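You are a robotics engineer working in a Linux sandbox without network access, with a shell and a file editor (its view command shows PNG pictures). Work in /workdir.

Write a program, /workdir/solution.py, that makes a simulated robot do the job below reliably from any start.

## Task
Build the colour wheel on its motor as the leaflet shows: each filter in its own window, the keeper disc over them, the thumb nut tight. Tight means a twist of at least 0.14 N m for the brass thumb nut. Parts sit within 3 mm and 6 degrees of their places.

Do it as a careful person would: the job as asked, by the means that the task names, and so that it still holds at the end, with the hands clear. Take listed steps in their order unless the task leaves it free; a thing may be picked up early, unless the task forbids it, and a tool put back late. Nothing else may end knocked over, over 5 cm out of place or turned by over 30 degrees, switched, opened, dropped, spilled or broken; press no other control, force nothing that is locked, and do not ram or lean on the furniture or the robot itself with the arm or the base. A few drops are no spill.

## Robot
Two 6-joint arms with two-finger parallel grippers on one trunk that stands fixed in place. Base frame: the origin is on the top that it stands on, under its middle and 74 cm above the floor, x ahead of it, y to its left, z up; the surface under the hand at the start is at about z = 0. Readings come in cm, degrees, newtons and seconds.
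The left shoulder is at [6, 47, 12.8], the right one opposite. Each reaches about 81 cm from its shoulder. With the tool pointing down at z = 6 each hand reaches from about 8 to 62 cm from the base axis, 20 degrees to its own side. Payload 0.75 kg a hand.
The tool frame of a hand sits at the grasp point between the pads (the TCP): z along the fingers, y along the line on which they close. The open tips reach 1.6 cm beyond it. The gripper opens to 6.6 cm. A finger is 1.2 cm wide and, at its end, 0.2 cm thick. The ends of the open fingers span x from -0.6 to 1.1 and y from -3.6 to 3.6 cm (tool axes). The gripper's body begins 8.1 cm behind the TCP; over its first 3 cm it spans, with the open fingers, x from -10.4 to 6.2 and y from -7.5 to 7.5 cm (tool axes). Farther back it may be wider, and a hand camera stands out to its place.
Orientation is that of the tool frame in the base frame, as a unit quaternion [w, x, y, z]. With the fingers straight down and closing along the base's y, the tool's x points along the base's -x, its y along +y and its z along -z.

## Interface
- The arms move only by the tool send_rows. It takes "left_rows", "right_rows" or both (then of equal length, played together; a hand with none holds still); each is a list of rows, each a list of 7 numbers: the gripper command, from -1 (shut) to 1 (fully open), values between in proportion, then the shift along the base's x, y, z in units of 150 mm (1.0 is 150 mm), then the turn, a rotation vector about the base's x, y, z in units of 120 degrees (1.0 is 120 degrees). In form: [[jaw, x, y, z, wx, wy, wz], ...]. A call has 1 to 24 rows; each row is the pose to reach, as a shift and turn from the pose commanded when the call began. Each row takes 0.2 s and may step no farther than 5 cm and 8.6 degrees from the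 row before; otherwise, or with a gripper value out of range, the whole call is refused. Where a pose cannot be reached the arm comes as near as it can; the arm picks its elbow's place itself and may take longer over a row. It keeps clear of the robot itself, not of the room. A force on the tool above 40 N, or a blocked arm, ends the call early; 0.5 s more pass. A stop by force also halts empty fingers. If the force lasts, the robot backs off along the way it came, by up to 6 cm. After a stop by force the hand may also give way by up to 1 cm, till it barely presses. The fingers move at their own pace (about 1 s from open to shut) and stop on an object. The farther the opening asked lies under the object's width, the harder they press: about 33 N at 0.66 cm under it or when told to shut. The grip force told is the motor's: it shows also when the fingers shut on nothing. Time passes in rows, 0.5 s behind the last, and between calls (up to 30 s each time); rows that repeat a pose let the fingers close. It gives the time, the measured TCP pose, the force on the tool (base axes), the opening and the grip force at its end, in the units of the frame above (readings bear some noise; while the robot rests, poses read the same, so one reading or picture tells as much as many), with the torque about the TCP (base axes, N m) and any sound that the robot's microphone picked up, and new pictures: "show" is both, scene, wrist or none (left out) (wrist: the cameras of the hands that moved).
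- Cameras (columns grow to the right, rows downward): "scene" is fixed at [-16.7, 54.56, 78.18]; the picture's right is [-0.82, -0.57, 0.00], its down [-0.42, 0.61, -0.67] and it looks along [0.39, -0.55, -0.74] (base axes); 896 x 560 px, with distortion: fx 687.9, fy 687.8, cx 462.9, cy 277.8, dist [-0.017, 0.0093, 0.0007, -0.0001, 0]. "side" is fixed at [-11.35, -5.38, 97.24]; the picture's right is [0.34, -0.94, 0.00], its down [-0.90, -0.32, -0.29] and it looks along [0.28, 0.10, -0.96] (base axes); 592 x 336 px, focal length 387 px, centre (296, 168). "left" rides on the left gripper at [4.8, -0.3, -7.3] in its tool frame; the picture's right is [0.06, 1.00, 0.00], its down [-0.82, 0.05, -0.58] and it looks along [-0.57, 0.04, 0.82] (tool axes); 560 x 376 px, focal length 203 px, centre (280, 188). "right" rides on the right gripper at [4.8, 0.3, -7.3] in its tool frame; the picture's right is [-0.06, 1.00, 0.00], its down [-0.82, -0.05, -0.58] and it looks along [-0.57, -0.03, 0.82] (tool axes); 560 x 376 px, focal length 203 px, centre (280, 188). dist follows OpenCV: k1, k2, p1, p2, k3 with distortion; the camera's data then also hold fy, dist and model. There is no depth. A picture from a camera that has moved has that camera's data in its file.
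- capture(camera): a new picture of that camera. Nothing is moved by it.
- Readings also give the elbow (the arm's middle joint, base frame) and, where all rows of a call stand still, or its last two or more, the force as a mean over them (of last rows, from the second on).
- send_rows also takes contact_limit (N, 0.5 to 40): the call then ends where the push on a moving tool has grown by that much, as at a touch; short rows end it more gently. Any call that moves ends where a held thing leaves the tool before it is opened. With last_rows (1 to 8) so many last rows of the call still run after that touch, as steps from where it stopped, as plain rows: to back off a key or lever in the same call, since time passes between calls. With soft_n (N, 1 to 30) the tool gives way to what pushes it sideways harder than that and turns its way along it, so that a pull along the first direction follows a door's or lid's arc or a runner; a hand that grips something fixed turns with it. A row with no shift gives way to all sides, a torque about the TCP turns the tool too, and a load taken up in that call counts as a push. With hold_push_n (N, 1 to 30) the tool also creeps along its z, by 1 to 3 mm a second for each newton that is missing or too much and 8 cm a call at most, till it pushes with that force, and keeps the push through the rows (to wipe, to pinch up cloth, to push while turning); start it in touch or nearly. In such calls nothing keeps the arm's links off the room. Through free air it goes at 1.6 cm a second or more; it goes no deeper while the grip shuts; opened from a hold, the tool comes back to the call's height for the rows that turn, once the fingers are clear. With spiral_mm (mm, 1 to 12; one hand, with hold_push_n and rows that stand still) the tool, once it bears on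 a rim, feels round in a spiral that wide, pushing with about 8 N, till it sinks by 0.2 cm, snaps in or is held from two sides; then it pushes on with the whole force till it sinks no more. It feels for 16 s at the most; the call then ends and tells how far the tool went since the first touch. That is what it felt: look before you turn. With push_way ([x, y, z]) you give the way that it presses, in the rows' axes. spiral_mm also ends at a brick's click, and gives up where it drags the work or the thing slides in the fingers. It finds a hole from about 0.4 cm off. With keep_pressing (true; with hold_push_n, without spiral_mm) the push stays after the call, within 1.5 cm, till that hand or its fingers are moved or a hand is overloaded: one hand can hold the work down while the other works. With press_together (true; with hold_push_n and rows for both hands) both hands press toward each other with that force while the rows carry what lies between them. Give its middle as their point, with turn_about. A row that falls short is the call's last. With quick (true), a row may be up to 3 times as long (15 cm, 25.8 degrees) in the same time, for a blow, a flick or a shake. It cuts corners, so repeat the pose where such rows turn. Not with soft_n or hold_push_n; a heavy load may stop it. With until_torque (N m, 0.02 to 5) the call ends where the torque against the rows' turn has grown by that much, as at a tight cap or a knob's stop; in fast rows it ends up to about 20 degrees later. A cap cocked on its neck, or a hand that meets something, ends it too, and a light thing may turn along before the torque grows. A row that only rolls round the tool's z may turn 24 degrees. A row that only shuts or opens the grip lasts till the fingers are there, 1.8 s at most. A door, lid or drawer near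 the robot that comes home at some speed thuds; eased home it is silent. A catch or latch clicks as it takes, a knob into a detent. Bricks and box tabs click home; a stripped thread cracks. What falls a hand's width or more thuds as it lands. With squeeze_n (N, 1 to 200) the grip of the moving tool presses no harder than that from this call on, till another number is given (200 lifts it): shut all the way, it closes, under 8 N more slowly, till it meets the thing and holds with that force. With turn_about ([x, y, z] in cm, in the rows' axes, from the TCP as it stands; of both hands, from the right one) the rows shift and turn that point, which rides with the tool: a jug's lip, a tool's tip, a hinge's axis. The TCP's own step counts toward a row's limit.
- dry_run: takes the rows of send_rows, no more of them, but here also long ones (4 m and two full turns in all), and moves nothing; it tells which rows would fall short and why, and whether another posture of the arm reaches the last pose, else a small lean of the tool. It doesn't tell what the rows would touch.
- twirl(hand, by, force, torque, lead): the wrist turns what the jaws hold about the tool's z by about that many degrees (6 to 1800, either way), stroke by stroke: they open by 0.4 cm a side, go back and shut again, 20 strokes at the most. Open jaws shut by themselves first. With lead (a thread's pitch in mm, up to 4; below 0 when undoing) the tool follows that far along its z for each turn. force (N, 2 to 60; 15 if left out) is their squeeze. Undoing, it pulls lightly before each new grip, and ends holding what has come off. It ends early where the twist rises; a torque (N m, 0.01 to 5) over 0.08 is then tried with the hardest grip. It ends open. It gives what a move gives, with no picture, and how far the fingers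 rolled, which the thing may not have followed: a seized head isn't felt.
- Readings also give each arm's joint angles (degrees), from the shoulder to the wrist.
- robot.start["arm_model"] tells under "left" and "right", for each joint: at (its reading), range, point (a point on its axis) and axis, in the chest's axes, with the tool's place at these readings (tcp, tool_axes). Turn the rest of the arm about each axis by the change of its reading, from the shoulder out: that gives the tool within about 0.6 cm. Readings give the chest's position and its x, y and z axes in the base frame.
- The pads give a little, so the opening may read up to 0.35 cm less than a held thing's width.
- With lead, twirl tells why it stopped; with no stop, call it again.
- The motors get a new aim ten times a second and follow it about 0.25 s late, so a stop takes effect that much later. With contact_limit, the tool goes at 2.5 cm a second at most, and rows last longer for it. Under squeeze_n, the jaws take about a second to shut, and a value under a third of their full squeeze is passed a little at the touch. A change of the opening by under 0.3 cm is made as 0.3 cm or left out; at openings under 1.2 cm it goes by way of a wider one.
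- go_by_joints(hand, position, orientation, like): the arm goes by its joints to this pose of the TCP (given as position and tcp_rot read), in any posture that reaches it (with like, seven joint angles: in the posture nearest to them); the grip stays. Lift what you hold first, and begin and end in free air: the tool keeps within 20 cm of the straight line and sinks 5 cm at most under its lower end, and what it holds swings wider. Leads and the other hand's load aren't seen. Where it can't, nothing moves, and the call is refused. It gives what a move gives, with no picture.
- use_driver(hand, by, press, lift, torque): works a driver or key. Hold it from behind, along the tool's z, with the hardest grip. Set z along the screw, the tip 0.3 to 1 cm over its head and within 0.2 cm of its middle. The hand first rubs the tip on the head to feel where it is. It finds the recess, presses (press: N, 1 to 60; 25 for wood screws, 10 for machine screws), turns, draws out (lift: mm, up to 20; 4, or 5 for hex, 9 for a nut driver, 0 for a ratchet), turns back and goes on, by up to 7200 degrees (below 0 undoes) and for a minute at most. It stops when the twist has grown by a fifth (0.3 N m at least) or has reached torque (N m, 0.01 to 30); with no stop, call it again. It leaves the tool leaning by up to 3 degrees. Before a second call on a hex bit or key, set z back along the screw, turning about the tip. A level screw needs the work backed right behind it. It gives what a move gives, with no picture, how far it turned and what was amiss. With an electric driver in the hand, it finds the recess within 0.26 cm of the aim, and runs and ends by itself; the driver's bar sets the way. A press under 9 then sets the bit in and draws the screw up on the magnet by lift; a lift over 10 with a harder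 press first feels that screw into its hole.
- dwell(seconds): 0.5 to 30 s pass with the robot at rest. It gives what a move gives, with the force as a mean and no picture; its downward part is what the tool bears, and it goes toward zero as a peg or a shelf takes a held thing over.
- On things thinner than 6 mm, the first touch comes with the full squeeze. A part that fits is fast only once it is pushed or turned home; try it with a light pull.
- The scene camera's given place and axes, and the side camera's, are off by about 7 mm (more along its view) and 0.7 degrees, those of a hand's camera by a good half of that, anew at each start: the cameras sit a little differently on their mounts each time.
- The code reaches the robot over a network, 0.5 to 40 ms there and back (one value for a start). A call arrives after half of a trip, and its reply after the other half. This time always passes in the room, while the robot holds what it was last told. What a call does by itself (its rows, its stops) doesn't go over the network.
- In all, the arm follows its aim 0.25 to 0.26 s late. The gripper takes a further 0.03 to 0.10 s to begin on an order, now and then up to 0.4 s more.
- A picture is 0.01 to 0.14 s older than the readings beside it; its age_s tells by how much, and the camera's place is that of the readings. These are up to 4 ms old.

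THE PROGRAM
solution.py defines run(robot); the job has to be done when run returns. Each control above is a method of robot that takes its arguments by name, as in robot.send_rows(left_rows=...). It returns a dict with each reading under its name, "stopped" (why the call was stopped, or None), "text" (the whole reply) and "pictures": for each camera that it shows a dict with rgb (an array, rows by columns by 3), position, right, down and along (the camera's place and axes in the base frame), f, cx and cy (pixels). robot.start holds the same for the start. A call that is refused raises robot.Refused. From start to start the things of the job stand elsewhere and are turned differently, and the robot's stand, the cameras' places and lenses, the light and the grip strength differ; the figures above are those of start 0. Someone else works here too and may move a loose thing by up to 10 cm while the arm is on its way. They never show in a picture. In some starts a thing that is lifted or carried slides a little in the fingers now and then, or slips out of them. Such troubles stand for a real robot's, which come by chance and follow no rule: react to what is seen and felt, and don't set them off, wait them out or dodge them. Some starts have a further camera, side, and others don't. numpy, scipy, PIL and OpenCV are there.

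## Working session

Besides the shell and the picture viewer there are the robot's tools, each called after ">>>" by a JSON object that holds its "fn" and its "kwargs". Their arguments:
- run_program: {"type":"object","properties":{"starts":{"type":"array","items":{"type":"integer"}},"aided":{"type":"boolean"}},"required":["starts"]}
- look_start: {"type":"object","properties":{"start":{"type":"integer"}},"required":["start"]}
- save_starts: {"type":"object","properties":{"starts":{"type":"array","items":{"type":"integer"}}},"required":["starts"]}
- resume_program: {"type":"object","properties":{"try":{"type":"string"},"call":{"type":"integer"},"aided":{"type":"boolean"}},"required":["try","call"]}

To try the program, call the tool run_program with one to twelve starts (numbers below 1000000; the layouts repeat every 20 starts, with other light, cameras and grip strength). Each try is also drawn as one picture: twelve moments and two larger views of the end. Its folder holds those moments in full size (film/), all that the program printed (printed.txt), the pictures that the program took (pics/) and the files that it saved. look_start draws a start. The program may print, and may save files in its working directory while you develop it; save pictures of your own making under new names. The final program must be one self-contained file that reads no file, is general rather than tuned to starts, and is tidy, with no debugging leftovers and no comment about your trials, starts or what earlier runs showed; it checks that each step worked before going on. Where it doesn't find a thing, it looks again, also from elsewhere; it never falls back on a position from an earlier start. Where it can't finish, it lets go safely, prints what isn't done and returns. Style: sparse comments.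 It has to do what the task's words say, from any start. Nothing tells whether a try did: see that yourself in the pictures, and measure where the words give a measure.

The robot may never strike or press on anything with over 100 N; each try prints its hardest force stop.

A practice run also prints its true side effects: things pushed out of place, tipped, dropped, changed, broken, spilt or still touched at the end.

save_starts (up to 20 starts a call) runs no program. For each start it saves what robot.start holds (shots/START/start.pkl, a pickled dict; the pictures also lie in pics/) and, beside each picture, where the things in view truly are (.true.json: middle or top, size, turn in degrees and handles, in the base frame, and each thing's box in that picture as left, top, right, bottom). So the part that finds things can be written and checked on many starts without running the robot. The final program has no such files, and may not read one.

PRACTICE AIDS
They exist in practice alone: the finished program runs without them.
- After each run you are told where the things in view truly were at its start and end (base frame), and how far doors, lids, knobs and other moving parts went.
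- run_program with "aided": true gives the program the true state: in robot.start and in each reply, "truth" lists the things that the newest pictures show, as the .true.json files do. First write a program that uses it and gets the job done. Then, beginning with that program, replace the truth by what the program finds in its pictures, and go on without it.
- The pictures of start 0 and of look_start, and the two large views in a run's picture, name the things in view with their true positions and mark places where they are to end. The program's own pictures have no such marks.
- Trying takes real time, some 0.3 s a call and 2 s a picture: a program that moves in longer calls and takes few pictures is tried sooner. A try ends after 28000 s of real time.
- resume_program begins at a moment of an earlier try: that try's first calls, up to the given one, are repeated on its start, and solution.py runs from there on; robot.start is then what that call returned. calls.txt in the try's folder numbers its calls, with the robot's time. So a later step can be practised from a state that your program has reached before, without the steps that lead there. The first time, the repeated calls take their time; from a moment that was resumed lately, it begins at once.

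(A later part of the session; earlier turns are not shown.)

```bash
cd /workdir; ls; ls dev dev/src; wc -l dev/src/*.py dev/core.py
```

```text
dev
pics
runs
shots
solution.py
start0
dev:
D.pkl
Ts.pkl
__pycache__
a.png
b.png
ba.py
build.py
c.png
calls.py
core.py
core022.py
dbg.py
dbg022.py
ed.py
final.py
geo.py
grab.py
kin.py
leaf.py
lib0.py
mont.py
mv.py
ov.py
ov0.png
ov1.png
ov2.png
ov3.png
ov4.png
path.py
plot.py
replay.py
rp.py
src
src022
st.py
t1.py
t10.py
t11.py
t12.py
t13.py
t14.py
t15.py
t16.py
t17.py
t18.py
t19.py
t2.py
t20.py
t21.py
t22.py
t23.py
t24.py
t25.py
t26.py
t27.py
t28.py
t29.py
t3.py
t30.py
t31.py
t32.py
t33.py
t34.py
t35.py
t4.py
t5.py
t6.py
t7.py
t8.py
t9.py
tw.py
wrap_full.py
zoom.py

dev/src:
a_geo.py
b_view.py
c_arm.py
d_room.py
e_station.py
f_job.py
   211 dev/src/a_geo.py
   297 dev/src/b_view.py
   242 dev/src/c_arm.py
   174 dev/src/d_room.py
   237 dev/src/e_station.py
   422 dev/src/f_job.py
  1583 dev/core.py
  3166 total
```

```bash
cd /workdir; cat dev/src/a_geo.py dev/src/b_view.py
```

```text
"""Builds the colour wheel: wheel on the motor, eight filters, keeper disc, thumb nut.

Lengths are in cm. Each arm is first calibrated against the motor plate with its hand
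camera. Every part is then measured before the grasp, in the hand, and in its place.
"""
from collections import namedtuple
from contextlib import suppress
from functools import cached_property

import cv2
import numpy as np
from scipy.ndimage import gaussian_filter, label
from scipy.optimize import least_squares
from scipy.spatial.transform import Rotation

inv, norm = np.linalg.inv, np.linalg.norm
DOWN = np.diag([-1., 1., -1.])


class Trouble(Exception):
    """A step did not work."""


def note(what, **things):
    pass


# ---------------------------------------------------------------- geometry

def turn(vector):
    return cv2.Rodrigues(np.asarray(vector, float))[0]


def yawed(degrees):
    c, s = np.cos(np.radians(degrees)), np.sin(np.radians(degrees))
    return np.array([[c, -s, 0], [s, c, 0], [0, 0, 1]])


def tipped(bearing, degrees):
    """Rotation that leans the z axis toward that bearing."""
    return turn(yawed(bearing) @ (0, np.radians(degrees), 0))


def frame(position=(0, 0, 0), rotation=np.eye(3)):
    pose = np.eye(4)
    pose[:3, :3], pose[:3, 3] = rotation, position
    return pose


def flat(x, y, yaw=0., z=0.):
    return frame((x, y, z), yawed(yaw))


def nudge(x):
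    return frame(x[:3], turn(x[3:]))


def raised(pose, height):
    return frame((0, 0, height)) @ pose


def about(pose, point, rotation):
    """The pose turned about one of its own points."""
    return pose @ frame(point, rotation) @ inv(frame(point))


def unit(vectors):
    return vectors / (norm(vectors, axis=-1, keepdims=True) + 1e-12)


def apply(pose, points):
    return np.asarray(points, float) @ pose[:3, :3].T + pose[:3, 3]


def carry(poses, points):
    return np.einsum('nij,pj->npi', poses[:, :3, :3], points) + poses[:, None, :3, 3]


def gap(a, b):
    """Shift and rotation vector that lead from pose b to pose a."""
    return np.r_[a[:3, 3] - b[:3, 3], Rotation.from_matrix(a[:3, :3] @ b[:3, :3].T).as_rotvec()]


def wrap(degrees):
    return (degrees + 180) % 360 - 180


def heading(pose):
    return np.degrees(np.arctan2(-pose[..., 0, 1], pose[..., 1, 1]))


def tilt(pose):
    return np.degrees(np.arccos(np.clip(pose[..., 2, 2], -1, 1)))


def leaning(pose):
    """The bearing toward which the z axis leans."""
    return np.degrees(np.arctan2(pose[1, 2], pose[0, 2]))


def upright(pose, z=0.):
    return flat(pose[0, 3], pose[1, 3], heading(pose), z)


def squared(pose):
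    """A small part turned about its middle till it stands, lies on its side or is upside down."""
    return frame(apply(pose, (0, 0, 1)), tipped(leaning(pose), 90 * round(tilt(pose) / 90))) @ frame((0, 0, -1))


def tool_axes(yaw, lean):
    """Fingers down; a positive lean swings them away from the camera's side."""
    return yawed(yaw) @ DOWN @ turn([0, -np.radians(lean), 0])


def ring(radius, z, count, centre=(0, 0), span=180):
    """Edge samples are rows of a point and its tangent."""
    a = np.radians(span * ((2 * np.arange(count) + 1) / count - 1))
    c, s = np.cos(a), np.sin(a)
    return np.c_[centre[0] + radius * c, centre[1] + radius * s, z + 0 * a, -s, c, 0 * a]


def line(a, b, count):
    a, b = np.asarray(a, float), np.asarray(b, float)
    t = (np.arange(count)[:, None] + .5) / count
    return np.c_[a + (b - a) * t, np.tile((b - a) / norm(b - a), (count, 1))]


def outline(corners, count):
    return np.vstack([line(a, b, count) for a, b in zip(corners, np.roll(corners, -1, 0))])


# ---------------------------------------------------------------- the things

# solids: upright cylinders (radius, bottom, top); grip: radius and top of what the pads take
Shape = namedtuple('Shape', 'edges solids grip')

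# Counter-clockwise from the wheel's mark, and in the order of the leaflet's steps.
WINDOWS = ('red', 'green', 'blue', 'yellow', 'purple', 'orange', 'teal', 'pink')
FILTER_STEPS = ('yellow', 'blue', 'green', 'red', 'pink', 'teal', 'orange', 'purple')
HUES = dict(red=1, orange=27, nut=43, yellow=56, green=130, teal=179, blue=228, purple=272, pink=322)

COLLAR_TOP, FLAT_TOP, SHAFT_TOP, THREAD_LEAD = 4.6, 5.8, 9.4, .125
DISC_TOP, HUB_TOP, PLUG, FILTER_TOP, KEEPER_TOP, NUT_TOP = .78, 2.0, .6, 1.8, 1.4, 1.5
SEAT_HEIGHTS = dict(wheel=COLLAR_TOP, keeper=COLLAR_TOP + HUB_TOP, nut=COLLAR_TOP + HUB_TOP + KEEPER_TOP)
POST_MARK = (-8.35, 0, 4.91)


def window_centre(colour):
    return yawed(40 * (WINDOWS.index(colour) + 1))[:2, :2] @ (-5.6, 0)


PLATE = Shape(
    np.vstack([outline([(-9, -8.5, .8), (9, -8.5, .8), (9, 8.5, .8), (-9, 8.5, .8)], 28)]
              + [ring(.365, .97, 10, (x, y)) for x in (-7.5, 7.5) for y in (-7, 7)]),
    [(3., .9, COLLAR_TOP), (.7, COLLAR_TOP, SHAFT_TOP)], None)
BLANK_WHEEL = Shape(
    np.vstack([ring(7.55, DISC_TOP, 90), ring(1.67, HUB_TOP, 36)]),
    [(7.55, 0, DISC_TOP), (1.67, DISC_TOP, HUB_TOP)], (1.67, HUB_TOP))
WHEEL = BLANK_WHEEL._replace(edges=np.vstack(
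    [BLANK_WHEEL.edges, ring(.9, DISC_TOP, 18, (-5.6, 0)), ring(.67, HUB_TOP, 12, span=125),
     line((-.44, -.4, HUB_TOP), (-.44, .4, HUB_TOP), 4)]
    + [ring(1.33, DISC_TOP, 18, window_centre(c)) for c in WINDOWS]))
FILTER = Shape(
    np.vstack([ring(1.6, FILTER_TOP, 56), ring(1.6, PLUG, 56), ring(1.19, FILTER_TOP, 28), ring(1.2, 0, 40)]),
    [(1.6, PLUG, FILTER_TOP), (1.2, 0, PLUG)], (1.6, FILTER_TOP))
KEEPER = Shape(
    np.vstack([ring(4.45, .16, 60), ring(1.39, KEEPER_TOP, 32), ring(.41, KEEPER_TOP, 16)]),
    [(4.45, 0, .16), (1.39, .16, KEEPER_TOP)], (1.39, KEEPER_TOP))
NUT = Shape(
    np.vstack([ring(1.27, NUT_TOP, 40), ring(.43, NUT_TOP, 24), ring(1.3, .33, 40),
               ring(1., 0, 32), ring(.43, 0, 24)]),
    [(1.27, .33, NUT_TOP), (1., 0, .33)], (1.27, NUT_TOP))


def on_leaflet(left, up):
    """A point of the leaflet's board, which leans back from its front edge."""
    return np.array([.5 * up, left, .866 * up])


LEAFLET = Shape(outline([on_leaflet(21, .8), on_leaflet(21, 30.7), on_leaflet(-21, 30.7), on_leaflet(-21, .8)], 40),
                [], None)
LEAFLET_SPOTS = [(name, on_leaflet(left, up)) for name, left, up in (
    ('red', -17.1, 4.9), ('green', -18.2, 6.7), ('blue', -17.9, 8.7), ('yellow', -16.2, 10),
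    ('purple', -14.2, 10.1), ('orange', -12.6, 8.7), ('teal', -12.2, 6.7), ('pink', -13.3, 4.9),
    ('orange', 8.8, 7), ('yellow', 1.2, 7), ('nut', 4.9, 8.3))]
SHAPES = dict(wheel=WHEEL, keeper=KEEPER, nut=NUT, **{c: FILTER for c in WINDOWS})


def loaded_wheel(colours):
    centres, top = [window_centre(colour) for colour in colours], DISC_TOP - PLUG + FILTER_TOP
    return WHEEL._replace(edges=np.vstack([WHEEL.edges] + [ring(1.6, top, 12, centre) for centre in centres]),
                          solids=WHEEL.solids + [(1.6, DISC_TOP, top, *centre) for centre in centres])


def solids_of(shape, pose, margin=0.):
    return [(pose @ flat(*centre) if centre else pose, r + margin, low - margin, top + margin)
            for r, low, top, *centre in shape.solids]


def finger_corners(width, heights):
    """Camera-side outer and far-side inner edge of the +y finger at heights over its tip."""
    h = np.asarray(heights, float)[:, None]
    return ((.83, width / 2 + .184, 1.6) + h * (.201, .437, -1),
            (-.126, width / 2, 1.6) + h * (-.365, .101, -1))


def finger_edges(width):
    outer, inner = finger_corners(width, (.15, 3, 5))
    edges = np.vstack([line(outer[0], outer[1], 14), line(inner[0], inner[2], 16),
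                       line((.69, width / 2, 1.6), (.02, width / 2, 1.6), 5)])
    return np.vstack([edges, edges * (1, -1, 1, 1, -1, 1)])


# ---------------------------------------------------------------- pictures

Fit = namedtuple('Fit', 'pose share count hits')


def camera_pose(picture):
    axes = np.array([picture['right'], picture['down'], picture['along']]).T
    return frame(picture['position'], Rotation.from_matrix(axes).as_matrix())


def directions(image):
    """Directions of the edges, as complex numbers with the angle doubled."""
    slope = cv2.Sobel(image, -1, 1, 0) + 1j * cv2.Sobel(image, -1, 0, 1)
    doubled = (slope ** 2).mean(2) / 64
    return doubled / (np.abs(doubled) + 3.)


class View:
    """A picture together with the pose of its camera."""

    def __init__(self, picture, pose):
        self.rgb, self.pose = picture['rgb'], pose
        self.focal = np.array([picture['f'], picture.get('fy', picture['f'])])
        self.centre = np.array([picture['cx'], picture['cy']]) - .5
        self.dist = picture.get('dist')
        self.soft = cv2.GaussianBlur(16 * np.sqrt(self.rgb.astype(np.float32) + 4), (0, 0), .7)
        self.free = np.zeros(self.rgb.shape[:2], np.uint8)
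        self.free[3:-3, 3:-3] = 1
        self.whole, self.jaws = self.free.copy(), None

    def project(self, points):
        local = (points - self.pose[:3, 3]) @ self.pose[:3, :3]
        u = np.clip(local[..., :2] / np.maximum(local[..., 2:], 1e-3), -8, 8)
        if self.dist is not None:
            k1, k2, p1, p2, k3 = self.dist[:5]
            x, y = u[..., :1], u[..., 1:]
            r2 = np.minimum(x * x + y * y, 1.)
            u = u * (1 + r2 * (k1 + r2 * (k2 + r2 * k3)) + 2 * (p1 * y + p2 * x)) + r2 * (p2, p1)
        return u * self.focal + self.centre

    def cover(self, pixels, grow=0):
        hull = cv2.convexHull(np.round(pixels).astype(np.int32))
        cv2.fillConvexPoly(self.free, hull, 0)
        if grow:
            cv2.polylines(self.free, [hull], True, 0, 2 * grow)

    def cover_fingers(self, tool, width):
        self.jaws = inv(tool), width / 2 + .1
        rows, columns = self.free.shape
        outer, inner = finger_corners(width, (0, 3.8, 7))
        for side in (1, -1):
            corners = np.vstack([outer[:2], inner, (.83, width / 2, 1.6)]) * (1, side, 1)
            pixels = self.project(apply(tool, corners))
            border = columns * (side + 1) / 2
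            self.cover(pixels, 3)
            self.cover(np.vstack([pixels[1:5], (border, pixels[1, 1] - 8), (border, rows)]), 3)

    @cached_property
    def hsv(self):
        """Hue, saturation and value, with the grey of the scene taken as neutral."""
        rgb = cv2.GaussianBlur(self.rgb.astype(np.float32), (0, 0), .7)
        top, low = rgb.max(2), rgb.min(2)
        grey = (self.free > 0) & (low > .7 * top) & (low > 35) & (top < 245)
        white = np.median(rgb[grey] / top[grey, None], 0) if grey.sum() > 500 else 1
        return cv2.cvtColor(np.float32(np.minimum(rgb / white, 255)), cv2.COLOR_RGB2HSV)

    def tint(self, name):
        """How much each pixel has the colour of that part."""
        hue, saturation, value = np.moveaxis(self.hsv, 2, 0)
        others = np.min([np.abs(wrap(hue - h)) for other, h in HUES.items()
                         if other != name and {other, name} != {'nut', 'yellow'}], 0)
        off, pale = np.abs(wrap(hue - HUES[name])), np.interp(value, (235, 250), (.2, .12))
        return np.float32(np.clip((others - off) / 8 + .5, 0, 1) * np.clip((26 - off) / 10, 0, 1)
                          * np.clip((saturation / pale - 1) / .75, 0, 1) * np.clip((value - 25) / 20, 0, 1))

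    def sample(self, image, pixels):
        pixels = pixels.astype(np.float32)
        return cv2.remap(image, pixels[..., 0], pixels[..., 1], cv2.INTER_LINEAR)

    def frames(self, points):
        """Whether points lie in the picture and clear of the fingers."""
        pixels = self.project(points)[None]
        clear = self.sample(self.free, pixels)[0] > 0
        if self.jaws:
            between = np.abs(apply(self.jaws[0], points)[:, 1]) < self.jaws[1]
            clear |= between & (self.sample(self.whole, pixels)[0] > 0)
        return clear

    def sees(self, points, solids):
        clear = np.ones(len(points), bool)
        for pose, radius, low, top in solids:
            start = apply(inv(pose), points)
            ray = apply(inv(pose), self.pose[:3, 3]) - start
            ends = np.sort((np.array([low + .02, top - .02]) - start[:, 2:]) / (ray[:, 2:] + 1e-9))
            first, last = np.clip(ends, 0, 1).T
            nearest = -(start[:, :2] * ray[:, :2]).sum(1) / ((ray[:, :2] ** 2).sum(1) + 1e-9)
            miss = norm(start[:, :2] + np.clip(nearest, first, last)[:, None] * ray[:, :2], axis=1)
            clear &= (last <= first) | (miss > radius - .01)
        return clear

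    def trace(self, edges, pose):
        """Pixels and directions of edge samples."""
        pixels = self.project(apply(pose, edges[:, :3]))
        return pixels, unit(self.project(apply(pose, edges[:, :3] + .01 * edges[:, 3:])) - pixels)

    def seek(self, pixels, normals, reach):
        """Offset and strength of the best edge along each normal."""
        steps = np.arange(-reach - 1, reach + 1.01, .5)
        spots = pixels[:, None] + normals[:, None] * steps[:, None]
        along = normals[:, None, ::-1] * (1, -1)
        profile = sum(self.sample(self.soft, spots + k * along) for k in (-1, 0, 1)) / 3
        slope = np.sqrt(((profile[:, 2:] - profile[:, :-2]) ** 2).mean(2))
        before, at, after, steps = slope[:, :-2], slope[:, 1:-1], slope[:, 2:], steps[2:-2]
        peaks = at * ((at >= before) & (at >= after))
        best = np.arange(len(at)), np.argmax(peaks * np.exp(-.5 * (steps / reach) ** 2), 1)
        bend = np.minimum(before[best] - 2 * at[best] + after[best], -1e-6)
        return steps[best[1]] + .25 * np.clip((before[best] - after[best]) / bend, -2, 2), peaks[best]

    def measure(self, shape, pose, reach, blockers):
        """Visible samples of a shape, their offsets in pixels, and how these follow the pose."""
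        points = apply(pose, shape.edges[:, :3])
        seen = np.flatnonzero(self.frames(points) & self.sees(points, solids_of(shape, pose) + list(blockers)))
        if not len(seen):
            return seen, np.zeros(0), np.zeros(0), np.zeros((0, 6))
        pixels, along = self.trace(shape.edges[seen], pose)
        points, normals = shape.edges[seen, :3], along[:, ::-1] * (1, -1)
        moved = [self.project(apply(pose @ nudge(1e-4 * e), points)) - pixels for e in np.eye(6)]
        return (seen, *self.seek(pixels, normals, reach), (np.array(moved) * normals).sum(2).T / 1e-4)


def fit(sightings, pose, spread, reaches, blockers=()):
    """Refines a pose on the edges in (view, shape) pairs; spread is its prior in cm and degrees."""
    start = pose
    prior = np.r_[spread[:3], np.radians(spread[3:])] ** -2.
    for reach in reaches:
        parts = [view.measure(shape, pose, reach, blockers) for view, shape in sightings]
        seen, offsets, strength, slopes = (np.concatenate(p) for p in zip(*parts))
        drift = gap(inv(start) @ pose, np.eye(4))
        scale = max(.4, reach / 4)
        trust = np.clip((strength - 1.5) / 6, 0, 1) / (1.5 * scale) ** 2
        x = np.zeros(6)
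        for widen in (4, 2, 1, 1, 1):
            weighted = slopes.T * trust / (1 + ((offsets - slopes @ x) / (scale * widen)) ** 2)
            x = np.linalg.solve(weighted @ slopes + np.diag(prior), weighted @ offsets - prior * drift)
        pose = pose @ nudge(x)
    hits = (np.abs(offsets - slopes @ x) < .7) & (strength > 2.5)
    return Fit(pose, hits.sum() / max(len(seen), 1), hits.sum(), seen[hits])


def merit(found):
    return found.count * found.share


def best_fit(sightings, starts, spread, reaches=(4, 3, 2), blockers=()):
    """Rings within rings mislead a fit, so it is begun from several poses."""
    best = max((fit(sightings, start, spread, reaches, blockers) for start in starts), key=merit)
    return fit(sightings, best.pose, spread, (2, 2), blockers)


def around(pose, shift):
    return [pose] + [frame(yawed(a) @ (shift, 0, 0)) @ pose for a in range(0, 360, 60)]


def cocked_poses(pose, rise, lean):
    return [about(raised(pose, rise), (0, 0, 1), tipped(bearing, lean)) for bearing in range(0, 360, 60)]


def fit_plate(view, guess):
    return fit([(view, PLATE)], guess, (2, 2, 2, 4, 4, 4), (12, 9, 6, 4, 3, 2, 2))


def scan(views, shape, places, poses, cell):
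    """For each pose about the origin, the score and pose at the place where the edges agree best."""
    scores, middle = np.zeros((len(poses), len(places))), frame(places.mean(0))
    for view in views:
        blur = .45 * cell * view.focal[0] / norm(view.pose[:3, 3] - middle[:3, 3])
        field = gaussian_filter(directions(view.soft) * view.free, blur)
        field = np.float32(np.dstack([field.real, field.imag]))
        for score, pose in zip(scores, poses):
            edges = shape.edges[view.sees(apply(middle @ pose, shape.edges[:, :3]), solids_of(shape, middle @ pose))]
            edges = edges[np.linspace(0, len(edges) - 1, 36).astype(int)]
            phases = (view.trace(edges, middle @ pose)[1] @ (1, 1j)) ** 2
            found = view.sample(field, view.project(places[:, None] + apply(pose, edges[:, :3])))
            score -= (found[..., 0] @ phases.real + found[..., 1] @ phases.imag) / len(edges) / len(views)
    return [(score.max(), frame(places[score.argmax()]) @ pose) for score, pose in zip(scores, poses)]


class Blob:
    """The patch of a part's colour around a point, as several views have it."""

    COMPASS = ring(1, 0, 60)[:, :2].T

    def __init__(self, views, name, centre, blockers):
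        self.rims = [np.vstack([ring(r, z, 24)[:, :3] for z in ends]) for r, *ends in SHAPES[name].solids]
        self.spans, tints = [], []
        for view in views:
            points = centre + np.mgrid[-3:3.1:.2, -3:3.1:.2].reshape(2, -1).T @ view.pose[:3, :2].T
            pixels = view.project(points)
            glare = view.sample(view.rgb, pixels[None])[0].min(1) > 215
            usable = view.frames(points) & view.sees(points, blockers) & ~glare
            self.spans.append((view, pixels[usable] @ self.COMPASS))
            tints.append(view.sample(view.tint(name), pixels[None])[0, usable])
        self.tint = np.concatenate(tints)

    def shadow(self, pose):
        """How much the part in that pose would cover each sample."""
        outside = [np.min([(spans - (view.project(apply(pose, rim)) @ self.COMPASS).max(0)).max(1)
                           for rim in self.rims], 0) for view, spans in self.spans]
        return np.clip(.6 - np.concatenate(outside) / 2.5, 0, 1)

    def overlap(self, pose):
        shadow = self.shadow(pose)
        return np.minimum(shadow, self.tint).sum() / max(np.maximum(shadow, self.tint).sum(), 150)

    def fit(self, pose):
        def misses(x):
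            return np.r_[self.shadow(pose @ nudge(x)) - self.tint, x]

        return pose @ nudge(least_squares(misses, np.zeros(6), max_nfev=12, xtol=1e-2, ftol=1e-3).x)


class Chart:
    """A level grid of places, on which shapes and colours are sought in a set of views."""

    def __init__(self, views, centre, half, cell):
        self.views, self.centre, self.cell = views, np.array(centre[:2], float), cell
        self.counts = np.ceil(np.broadcast_to(half, 2) / cell).astype(int)

    def places(self, z, border=0):
        x, y = (np.arange(-n - border, n + border + 1) * self.cell for n in self.counts)
        x, y = np.meshgrid(x + self.centre[0], y + self.centre[1])
        return np.dstack([x, y, z + 0 * x])

    def merge(self, z, border, layer):
        """Mean of a layer over the views, on the plane at height z; near views count more."""
        places, total, weights = self.places(z, border), 0, .05
        for view in self.views:
            pixels, ray = view.project(places), view.pose[:3, 3] - places
            detail = view.focal[0] * ray[..., 2] / (ray ** 2).sum(2)
            weight = cv2.erode(view.sample(view.free, pixels), np.ones((3, 3))) * np.clip(detail / 4, 0, 1) ** 2
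            total, weights = total + layer(view, pixels) * weight, weights + weight
        return total / weights

    def colour(self, name, z, border):
        return np.float32(self.merge(z, border, lambda view, pixels: view.sample(view.tint(name), pixels)))

    def edges(self, z, border, blur):
        def layer(view, pixels):
            size = self.cell * view.focal[0] / norm(view.pose[:3, 3] - (*self.centre, z))
            return directions(view.sample(cv2.GaussianBlur(view.soft, (0, 0), max(.4 * size, .3)), pixels))

        return np.complex64(gaussian_filter(self.merge(z, border, layer), blur))

    def patch(self, field, point):
        """The field as read at this offset from each place."""
        columns, rows = 2 * self.counts + 1
        i, j = np.round(point[:2] / self.cell).astype(int) + (len(field) - rows) // 2
        return field[j:j + rows, i:i + columns]

    def match(self, shape, yaws=(0,), z=0., blur=.8):
        """Agreement of the edges with a shape, by yaw and place."""
        points, tangents = shape.edges[:, :3], shape.edges[:, 3] + 1j * shape.edges[:, 4]
        border = int(norm(points[:, :2], axis=1).max() / self.cell) + 2
        fields = {h: self.edges(z + h, border, blur) for h in np.unique(points[:, 2])}
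        scores = []
        for yaw in yaws:
            phases = np.complex64(tangents * np.exp(1j * np.radians(yaw))) ** -2
            scores.append(-sum((self.patch(fields[point[2]], yawed(yaw) @ point) * phase).real
                               for point, phase in zip(points, phases)))
        return np.array(scores) / len(points)

    def stain(self, name, z=0.):
        """How well a blob of that part's colour and size fits each place."""
        size, bare = (1.1, 1.75) if name == 'nut' else (1.5, 2.3)
        border = int((bare + .6) / self.cell) + 1
        radius = np.hypot(*np.mgrid[-border:border + 1, -border:border + 1]) * self.cell
        inner, outer = radius <= size, (radius >= bare) & (radius <= bare + .6)
        score = cv2.filter2D(self.colour(name, z + 1.15, border), -1, inner / inner.sum() - outer / outer.sum())
        return self.patch(score, np.zeros(2))[None]

    def spots(self, spots, yaws):
        """Agreement with a pattern of (colour, point) spots, by yaw and place."""
        border = int(max(norm(point[:2]) for _, point in spots) / self.cell) + 2
        fields = [gaussian_filter(self.colour(name, point[2], border), 1) for name, point in spots]
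        return np.array([np.mean([self.patch(field, yawed(yaw) @ point) for field, (_, point) in zip(fields, spots)], 0)
                         for yaw in yaws])

    def peaks(self, score, yaws=(0,), count=1, z=0.):
        """The best (score, pose) pairs that lie apart."""
        best, places, found = score.max(0), self.places(z), []
        for _ in range(count):
            j, i = np.unravel_index(best.argmax(), best.shape)
            found.append((best[j, i], frame(places[j, i], yawed(yaws[score[:, j, i].argmax()]))))
            best = np.where(norm(places - places[j, i], axis=2) < 2, -1, best)
        return found
```

```bash
cd /workdir; cat dev/src/c_arm.py dev/src/d_room.py
```

```text
# ---------------------------------------------------------------- arms

class Arm:
    """One arm, with a model that turns its readings into true poses."""

    JOINTS = [0, 1, 3, 4, 5, 6]
    # how far the joints trail their aims: by friction, and per N m of load by friction and sag
    FRICTION = np.radians([.15, .15, .44, .23, .22, .17])
    LOAD_FRICTION = np.radians([0, .095, 0, 0, 0, 0])
    SAG = np.radians([0, -.16, -.13, 0, 0, 0])
    # joint offsets, sag per N m, base pose, camera pose
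    SPREAD = np.r_[[.04] * 6, [.008] * 6, 3., 3., .3, [.008] * 3, [.08] * 3, [.005] * 3]
    REACH = 58.6

    def __init__(self, robot, name):
        self.robot, self.name = robot, name
        start, model = robot.start, robot.start['arm_model'][name]
        chest = frame(start['chest position'], np.array(start['chest axes']).T)
        self.zero = np.radians(model['at'])[self.JOINTS]
        self.points = apply(chest, np.array(model['point'])[self.JOINTS])
        axes = np.array(model['axis'])[self.JOINTS] @ chest[:3, :3].T
        self.axes = axes / norm(axes, axis=1)[:, None]
        self.twists = np.zeros((6, 4, 4))
        for twist, axis, point in zip(self.twists, self.axes, self.points):
            twist[:3, :3], twist[:3, 3] = np.cross(np.eye(3), axis), np.cross(point, axis)
        self.home = chest @ frame(model['tcp'], Rotation.from_matrix(np.array(model['tool_axes']).T).as_matrix())
        self.shoulder = self.points[1]
        self.upper_length, self.fore_length, self.wrist_length = norm(
            np.diff([*self.points[[1, 2, 4]], self.home[:3, 3]], axis=0), axis=1)
        self.roll_sense = -np.sign(self.axes[5] @ self.home[:3, 2])
        self.errors, self.sightings, self.mount = np.zeros(24), [], np.eye(4)
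        self.slack, self.droop, self.jaw = np.zeros(6), np.zeros(6), 1.
        self.read(start)
        upright_hand = frame(rotation=tool_axes(heading(self.reading), 0))
        self.add_droop(gap(upright_hand, self.command(self.q))[3:].clip(-.03, .03))

    def chain(self, q):
        """Nominal tool pose, Jacobian and joint points."""
        d = (q - self.zero)[:, None, None]
        links = np.eye(4) + np.sin(d) * self.twists + (1 - np.cos(d)) * self.twists @ self.twists
        for i in range(1, 6):
            links[i] = links[i - 1] @ links[i]
        axes = np.einsum('ijk,ik->ij', links[:, :3, :3], self.axes)
        points = np.einsum('ijk,ik->ij', links[:, :3, :3], self.points) + links[:, :3, 3]
        tool = links[5] @ self.home
        return tool, np.vstack([np.cross(axes, tool[:3, 3] - points).T, axes.T]), points

    def weight(self, q):
        """Rough torque of the arm's own weight on each joint."""
        tool, jacobian, points = self.chain(q)
        masses = np.array([0, .8, .35, .4, .12, .6])
        centres = np.vstack([(points[:5] + points[1:]) / 2, apply(tool, (-1, 0, -9))])
        levers = np.triu(masses * np.ones((6, 1)))[..., None] * (centres - points[:, None])
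        return (np.cross(levers.sum(1), (0, 0, -.098)) * jacobian[3:].T).sum(1)

    def true(self, q, errors=None, weight=None):
        errors = self.errors if errors is None else errors
        weight = self.weight(q) if weight is None else weight
        tool, jacobian, _ = self.chain(q + errors[:6] + errors[6:12] * weight)
        return frame(self.points[1]) @ nudge(errors[12:18]) @ frame(-self.points[1]) @ tool, jacobian

    def solve(self, pose, q):
        for _ in range(12):
            tool, jacobian = self.true(q)
            miss = gap(pose, tool)
            if norm(miss[:3]) + 20 * norm(miss[3:]) < .003:
                break
            change = np.linalg.solve(jacobian.T @ jacobian + 1e-5 * np.eye(6), jacobian.T @ miss)
            q = q + change / max(1, np.abs(change).max() / .3)
            q[2] = max(q[2], .12)
        return q

    def read(self, reply):
        w, x, y, z = reply[self.name + '_tcp_rot']
        self.reading = frame(reply[self.name + '_position'], Rotation.from_quat([x, y, z, w]).as_matrix())
        self.width = reply[self.name + '_width']
        self.torque = -self.reading[:3, 2] @ reply[self.name + '_ft_torque']
        q = np.radians(reply[self.name + '_joint angles'])[self.JOINTS]
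        tool, jacobian, _ = self.chain(q)
        trust = np.repeat([1 / .007, 1 / .0006], 3) ** 2
        self.q = q + np.linalg.solve(jacobian.T * trust @ jacobian + np.eye(6) / .0005 ** 2,
                                     jacobian.T * trust @ gap(self.reading, tool))
        self.pose = self.true(self.q)[0]

    def camera(self, seen_from, tool, errors):
        return tool @ seen_from @ self.mount @ nudge(errors[18:])

    def look(self, cover=True):
        picture = self.robot.capture(camera=self.name)['pictures'][self.name]
        self.seen_from = inv(self.reading) @ camera_pose(picture)
        view = View(picture, self.camera(self.seen_from, self.pose, self.errors))
        if cover:
            view.cover_fingers(view.pose @ inv(self.seen_from @ self.mount), self.width)
        return view

    def learn(self, camera):
        """Fits the model to all true camera poses so far, of which this is the latest."""
        self.sightings.append((self.q, self.weight(self.q), self.seen_from, camera))
        noise = np.repeat([.04, .002], 3)

        def misses(x):
            errors = x * self.SPREAD
            terms = [x]
            for q, weight, seen_from, measured in self.sightings:
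                expected = self.camera(seen_from, self.true(q, errors, weight)[0], errors)
                miss = gap(expected @ inv(seen_from), measured @ inv(seen_from)) / noise
                terms.append(miss / (1 + miss @ miss / 25) ** .25)
            return np.concatenate(terms)

        self.errors = least_squares(misses, self.errors / self.SPREAD, method='lm', xtol=1e-3).x * self.SPREAD
        self.pose, self.shoulder = self.true(self.q)[0], self.points[1] + self.errors[12:15]

    def wrist(self, poses):
        return poses[..., :3, 3] - self.wrist_length * poses[..., :3, 2] - self.shoulder

    def bearing(self, poses):
        wrist = self.wrist(poses)
        return np.degrees(np.arctan2(wrist[..., 1], wrist[..., 0]))

    def twist(self, poses):
        """Heading of the hand from the arm's plane, in degrees."""
        return wrap(heading(poses) - self.bearing(poses))

    def stretch(self, poses):
        return norm(self.wrist(poses), axis=-1)

    def wrist_angles(self, poses):
        """Bend and roll of the wrist, in degrees."""
        out, stretch = unit(self.wrist(poses)), self.stretch(poses)[:, None]
        cos = np.clip((self.fore_length ** 2 + stretch ** 2 - self.upper_length ** 2)
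                      / (2 * self.fore_length * stretch), -1, 1)
        forearm = cos * out - np.sqrt(1 - cos ** 2) * unit((0, 0, 1) - out[:, 2:] * out)
        x, y, z = np.einsum('ni,nij->jn', forearm, poses[:, :3, :3])
        return np.degrees(np.arctan2(np.hypot(x, y), z)), np.degrees(np.arctan2(y, -x))

    def add_droop(self, rotation):
        """The hand hangs a little askew of its command; the wrist's aims allow for that."""
        self.droop[3:] += np.linalg.solve(self.chain(self.q)[1][3:, 3:], rotation)

    def friction(self, q):
        return self.FRICTION + self.LOAD_FRICTION * np.abs(self.weight(q))

    def command(self, aim):
        return self.chain(aim + self.SAG * self.weight(aim) + self.droop)[0]

    def send(self, aims, free=True, **options):
        """Commands the joint aims in turn; returns whether a rising torque ended that."""
        aims = list(aims)
        while aims:
            aim, rows = self.q + self.slack, []
            origin = pose = self.command(aim)
            while aims and len(rows) < 20:
                step = gap(self.command(aims[0]), pose)
                parts = np.ceil(max(norm(step[:3]) / 4.2, np.degrees(norm(step[3:])) / 7.6))
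                aim = aim + (aims[0] - aim) / parts if parts > 1 else aims.pop(0)
                pose = self.command(aim)
                step = gap(pose, origin)
                rows.append([self.jaw, *map(float, step[:3] / 15), *map(float, np.degrees(step[3:]) / 120)])
            reply = self.robot.send_rows(**{self.name + '_rows': rows}, **options)
            self.read(reply)
            if reply['stopped'] or np.abs(aim - self.q).max() > .12:
                self.resume()
                if 'until_torque' in options and 'torque' in (reply['stopped'] or ''):
                    return True
                raise Trouble(reply['stopped'] or f'the {self.name} arm falls short of its aim')
            self.slack = aim - self.q
            if free:
                limit = 1.2 * self.friction(self.q)
                excess = self.slack - np.clip(self.slack, -limit, limit)
                self.slack -= excess
                self.add_droop(self.chain(self.q)[1][3:] @ excess)
        return False

    def resume(self):
        """After a stop the commanded pose is the measured one."""
        self.slack = -self.SAG * self.weight(self.q) - self.droop

    def drive(self, joints, free=True, rest=1, **options):
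        """Runs through joint angles, each joint led by as much as its friction holds it back."""
        aims, q, lead = [], self.q, np.zeros(6)
        for goal in joints:
            full = np.sign(goal - q) * self.friction(goal)
            lead = lead + (full - lead) * np.minimum(np.abs(goal - q) / .002, 1)
            aims.append(goal + lead)
            q = goal
        return self.send(aims + aims[-1:] * rest, free, **options)

    def follow(self, poses, **options):
        joints = [self.q]
        for pose in poses:
            joints.append(self.solve(pose, joints[-1]))
        return self.drive(joints[1:], **options)

    def straight(self, goal, pace=1.5, **options):
        step = gap(goal, self.pose)
        count = int(max(norm(step[:3]) / pace, np.degrees(norm(step[3:])) / 6)) + 1
        return self.follow([frame(self.pose[:3, 3] + t * step[:3], turn(t * step[3:]) @ self.pose[:3, :3])
                            for t in np.arange(1, count + 1) / count], **options)

    def settle(self, goal, within=.1, height=.15, tries=7):
        for _ in range(tries):
            miss = gap(goal, self.pose)
            level = abs(miss[2]) < height
            if norm(miss[:2]) < within and level and norm(miss[3:]) < .015:
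                break
            self.drive([self.solve(raised(goal, -miss[2] * level), self.q)], rest=0)

    def steer(self, point, target):
        """Turns of waist, shoulder and wrist that bring a point of the tool to the target, and their levers."""
        jacobian = self.true(self.q)[1]
        levers = (jacobian[:3] + np.cross(jacobian[3:].T, self.pose[:3, :3] @ point).T) * (1, 1, 0, 0, 1, 0)
        return np.linalg.pinv(levers) @ (target - apply(self.pose, point)), norm(levers, axis=0)

    def aim(self, point, target, within=.04):
        """Joints move in jerks, so as few as possible set the point where the shoulder alone leads on."""
        for count in range(16):
            turns, levers = self.steer(point, target)
            turns *= (np.abs(turns * levers) > within + .003 * count) * (1, 0, 0, 0, 1, 0)
            if not turns.any():
                break
            self.drive([self.q + turns], rest=0)

    def sink(self, point, target):
        turns, levers = self.steer(point, target)
        shares = np.linspace(0, 1, int(abs(turns[1] * levers[1]) / .2) + 2)[1:, None]
        self.drive(self.q + shares * turns * (0, 1, 0, 0, 0, 0), free=False)

    def relax(self):
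        self.send([self.q], free=False)

    def roll(self, degrees, lead=0., **options):
        """Rolls the hand clockwise, and lets it sink by the lead in each turn."""
        step = np.linalg.solve(self.chain(self.q)[1], (0, 0, -degrees * lead / 360, 0, 0, 0))
        step[5] -= self.roll_sense * np.radians(degrees)
        shares = np.linspace(0, 1, int(abs(degrees) / 7.2) + 2)[1:, None]
        return self.send(self.q + self.slack + shares * step, free=False, **options)

    def grip(self, width):
        self.jaw = float(np.clip(width / 3.3 - 1, -1, 1))
        self.send([self.q + self.slack] * 2, free=False)


# ---------------------------------------------------------------- room and routes

def hand_points(width):
    """Points on the fingers, the camera and the gripper's body, in the tool frame."""
    outer, inner = finger_corners(width, (0, .4, .8, 1.4, 2.2, 3.2, 4.4, 5.6, 7, 8.4))
    back = np.c_[inner[:, 0], outer[:, 1:]]
    finger = np.vstack([outer, inner, back, (outer + back) / 2, (3 * back + outer) / 4])
    rim = outline([(-10.4, -7.5, 0), (6.2, -7.5, 0), (6.2, 7.5, 0), (-10.4, 7.5, 0)], 9)[:, :3]
    return np.vstack([finger, finger * (1, -1, 1), rim - (0, 0, 8.1), rim - (0, 0, 14),
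                      [(x, y, -6) for x in (3, 6.5) for y in (-2.2, 0, 2.2)]])


def hull_points(shape):
    return np.vstack([ring(share * r, z, 8 + int(3 * r))[:, :3]
                      for r, low, top in shape.solids for share, z in ((1, low), (.6, low), (1, top))])


class Room:
    """Where things are, and how far a hand keeps from them."""

    # centre of the top and radius of the trunk's pieces and the arms' bases, with a margin
    TRUNK = (((0, 0, 5), 7.8), ((0, 0, 12), 6.5), ((0, 0, 200), 4.8), ((6, 47, 16), 11), ((6, -47, 16), 11))

    def __init__(self):
        self.base, self.plate, self.leaflet = np.eye(4), None, None
        self.parts, self.mounted = {}, set()

    def anchor(self, left, right):
        """Places the trunk by the measured shoulders."""
        across = left - right
        self.base = flat(*(left + right)[:2] / 2, np.degrees(np.arctan2(-across[0], across[1]))) @ flat(-6, 0)

    def axle(self, z):
        """A level pose on the shaft, as near as the topmost mounted part tells."""
        for name in ('keeper', 'wheel'):
            if name in self.mounted:
                return flat(*apply(self.parts[name], (0, 0, 1))[:2], heading(self.parts[name]), z)
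        return raised(self.plate, z)

    def seat(self, name):
        if name in WINDOWS:
            return self.parts['wheel'] @ frame((*window_centre(name), DISC_TOP - PLUG))
        return self.axle(SEAT_HEIGHTS[name])

    def sits(self, name, pose):
        miss = inv(self.seat(name)) @ pose
        return (norm(miss[:2, 3]) < .3 and abs(miss[2, 3] - .08) < .3 and tilt(miss) < 6
                and (name != 'wheel' or abs(heading(miss)) < 10))

    def blockers(self, *skip):
        solids = [s for name, pose in self.parts.items() if name not in skip for s in solids_of(SHAPES[name], pose, .1)]
        return solids + solids_of(PLATE, self.plate)[1:]

    def vacant(self, places, name):
        """Whether the part's middle could be at each of these places."""
        apart = [norm((places - apply(pose, (0, 0, 1))) * (1, 1, .4), axis=-1) > 1.8
                 for other, pose in self.parts.items() if other != name and other in HUES]
        return np.all([self.tall_clearance(places[..., None, :]) > .5] + apart, 0)

    def unrest(self, name, pose):
        """How far the part would hover, or lie sunk into the table or deeper than a window."""
        points = apply(pose, hull_points(SHAPES[name]))
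        table, things = points[:, 2].min(), self.low_clearance(points, name)
        return max(min(table, things), -table, -things - PLUG)

    def free_spots(self, name, shoulders):
        """Places on the table with room for the part, those nearest to both arms first."""
        spots, size = Chart([], (24, 0), (24, 30), 2).places(0).reshape(-1, 1, 3), SHAPES[name].solids[0][0]
        spots = spots[(self.low_clearance(spots, name) > size + 2.5) & (self.tall_clearance(spots) > size + 6)]
        return [frame(spot) for spot in spots[np.argsort(norm(spots - shoulders, axis=2).max(1)), 0]]

    def pillars(self, skip=None):
        """The low things as pillars: centre of the top, radius, lean."""
        found = [(pose, (0, 0, top), r)
                 for name, pose in self.parts.items() if name != skip for r, _, top in SHAPES[name].solids]
        if self.plate is not None:
            found += [(self.plate, (0, 0, top), r) for r, _, top in PLATE.solids] + [(self.plate, POST_MARK, 1.)]
        return [(*apply(pose, top), r, *pose[:2, 2]) for pose, top, r in found]

    @staticmethod
    def distances(points, pillars):
        """Sideways and upward distance of each point from each pillar."""
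        x, y, top, radius, lean_x, lean_y = np.reshape(pillars, (-1, 6)).T
        x, y = points[..., :1] - x, points[..., 1:2] - y
        return np.hypot(x, y) - radius, points[..., 2:] - top + lean_x * x + lean_y * y

    def low_clearance(self, points, skip=None):
        clear = np.maximum(*self.distances(points, self.pillars(skip))).min(-1, initial=9)
        if self.plate is not None:
            clear = np.minimum(clear, (np.abs(apply(inv(self.plate), points)) - (9, 8.5, .8)).max(-1))
        return clear.min(-1)

    def tall_clearance(self, points):
        trunk = [(*apply(self.base, top), r, 0, 0) for top, r in self.TRUNK]
        clear = np.maximum(*self.distances(points, trunk)).min(-1)
        if self.leaflet is not None:
            x, y, z = np.moveaxis(apply(inv(self.leaflet), points), -1, 0)
            board = np.max([.5 * z - .866 * x + .1, np.abs(y) - 21, z - 26.6, x - 20], 0)
            clear = np.minimum(clear, board)
        return clear.min(-1)

    def strain(self, arm, poses, width, skip=None, rise=0):
        """How awkward each tool pose is; infinite if it, or that pose drawn back, is out of reach or hits something."""
        points = carry(poses, hand_points(width))
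        low = np.minimum(self.low_clearance(points, skip), 2 * points[..., 2].min(-1))
        tall, stretch, (bend, roll) = self.tall_clearance(points), arm.stretch(poses), arm.wrist_angles(poses)
        cost = (6 * np.maximum(.9 - low, 0) ** 2 + .3 * np.maximum(3.5 - tall, 0) ** 2
                + .3 * np.maximum(stretch - 56, 0) ** 2 + .5 * (roll / 130) ** 4)
        fine = ((low > .05) & (tall > .5) & (stretch < arm.REACH) & (stretch > 20)
                & (bend > 22) & (bend < 118) & (np.abs(roll) < 158) & (np.abs(arm.twist(poses)) < 160))
        if rise and fine.any():
            fine[fine] = np.isfinite(self.strain(arm, backed(poses[fine], rise), width, skip))
        return np.where(fine, cost, np.inf)

    def route(self, arm, goal, points, skip=None):
        """Tool poses to the goal: over the low things and around the tall ones."""
        start = arm.pose
        roll = arm.roll_sense * np.degrees(arm.q[5])
        twists = roll + wrap(arm.twist(start) - roll), arm.twist(goal)
        rests = [yawed(-heading(pose)) @ pose[:3, :3] for pose in (start, goal)]
        swing = Rotation.from_matrix(rests[1] @ rests[0].T).as_rotvec()
        detours = [(0, 0, 0)] + [yawed(a) @ (r, 0, 0) for r in (5, 10, 16) for a in range(0, 360, 45)]
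        best = None
        for detour in detours:
            for begin, end in ((0, 1), (0, .5), (.5, 1), (.3, .7)):
                turning = max(abs(twists[1] - twists[0]), np.degrees(norm(swing))) / (end - begin)
                count = int(max((norm(gap(goal, start)[:3]) + 2 * norm(detour)) / 3, turning / 7)) + 2
                poses = np.tile(np.eye(4), (count + 1, 1, 1))
                for pose, t in zip(poses, np.linspace(0, 1, count + 1)):
                    s = np.clip((t - begin) / (end - begin), 0, 1)
                    pose[:3, 3] = start[:3, 3] + t * (goal - start)[:3, 3] + np.sin(np.pi * t) * np.array(detour)
                    pose[:3, :3] = turn(s * swing) @ rests[0]
                    for _ in range(3):
                        more = wrap(twists[0] + s * (twists[1] - twists[0]) - arm.twist(pose))
                        pose[:3, :3] = yawed(more) @ pose[:3, :3]
                poses[:, 2, 3] += self.hurdles(poses, points, skip)
                tall = self.tall_clearance(carry(poses, points))
                flaw = (max(min(2.5, tall[0], tall[-1]) - tall.min(), 0)
                        + max(arm.stretch(poses).max() - max(arm.REACH + 1, arm.stretch(start)), 0))
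                if best is None or flaw < best[0] - .1:
                    best = flaw, poses
                if flaw < .2:
                    return [*best[1], goal]
        return [*best[1], goal]

    def hurdles(self, poses, points, skip):
        """How far each pose has to rise to pass over the low things."""
        beside, above = self.distances(carry(poses, points), self.pillars(skip))
        need = np.where(beside < 1.5, 1.5 - above, 0).max((1, 2), initial=0)
        apart = norm(poses[:, None, :2, 3] - poses[:, :2, 3], axis=2)
        return np.maximum(need - .7 * np.maximum(apart - 3, 0), 0).max(1)


def grasp_pose(shape, place, yaw, lean):
    """Tool pose with the pads' ends on the thing's grip; yaw and lean count from its axis."""
    axes = tipped(leaning(place), tilt(place)) @ tool_axes(yaw, lean)
    cos, sin = np.cos(np.radians(lean)), np.sin(np.radians(lean))
    height = shape.grip[1] - .6 + np.copysign(.45 * abs(cos) + .5 * abs(sin) - .3, cos)
    return frame(apply(place, (0, 0, height)) - axes @ (0 if shape is NUT else .3, 0, 1.15), axes)


def backed(poses, distance):
    """Tool poses drawn back upward, in the plane of the pads."""
    closing, poses = poses[..., :3, 1], poses.copy()
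    poses[..., :3, 3] += distance * unit((0, 0, 1) - closing[..., 2:] * closing)
    return poses


def viewpoint(target, distance, yaw, lean):
    """Tool pose whose camera has the target in the clear upper half of its picture."""
    axes = tool_axes(yaw, lean)
    return frame(np.asarray(target) - axes @ (4.8 - .21 * distance, 0, distance - 7.3), axes)
```

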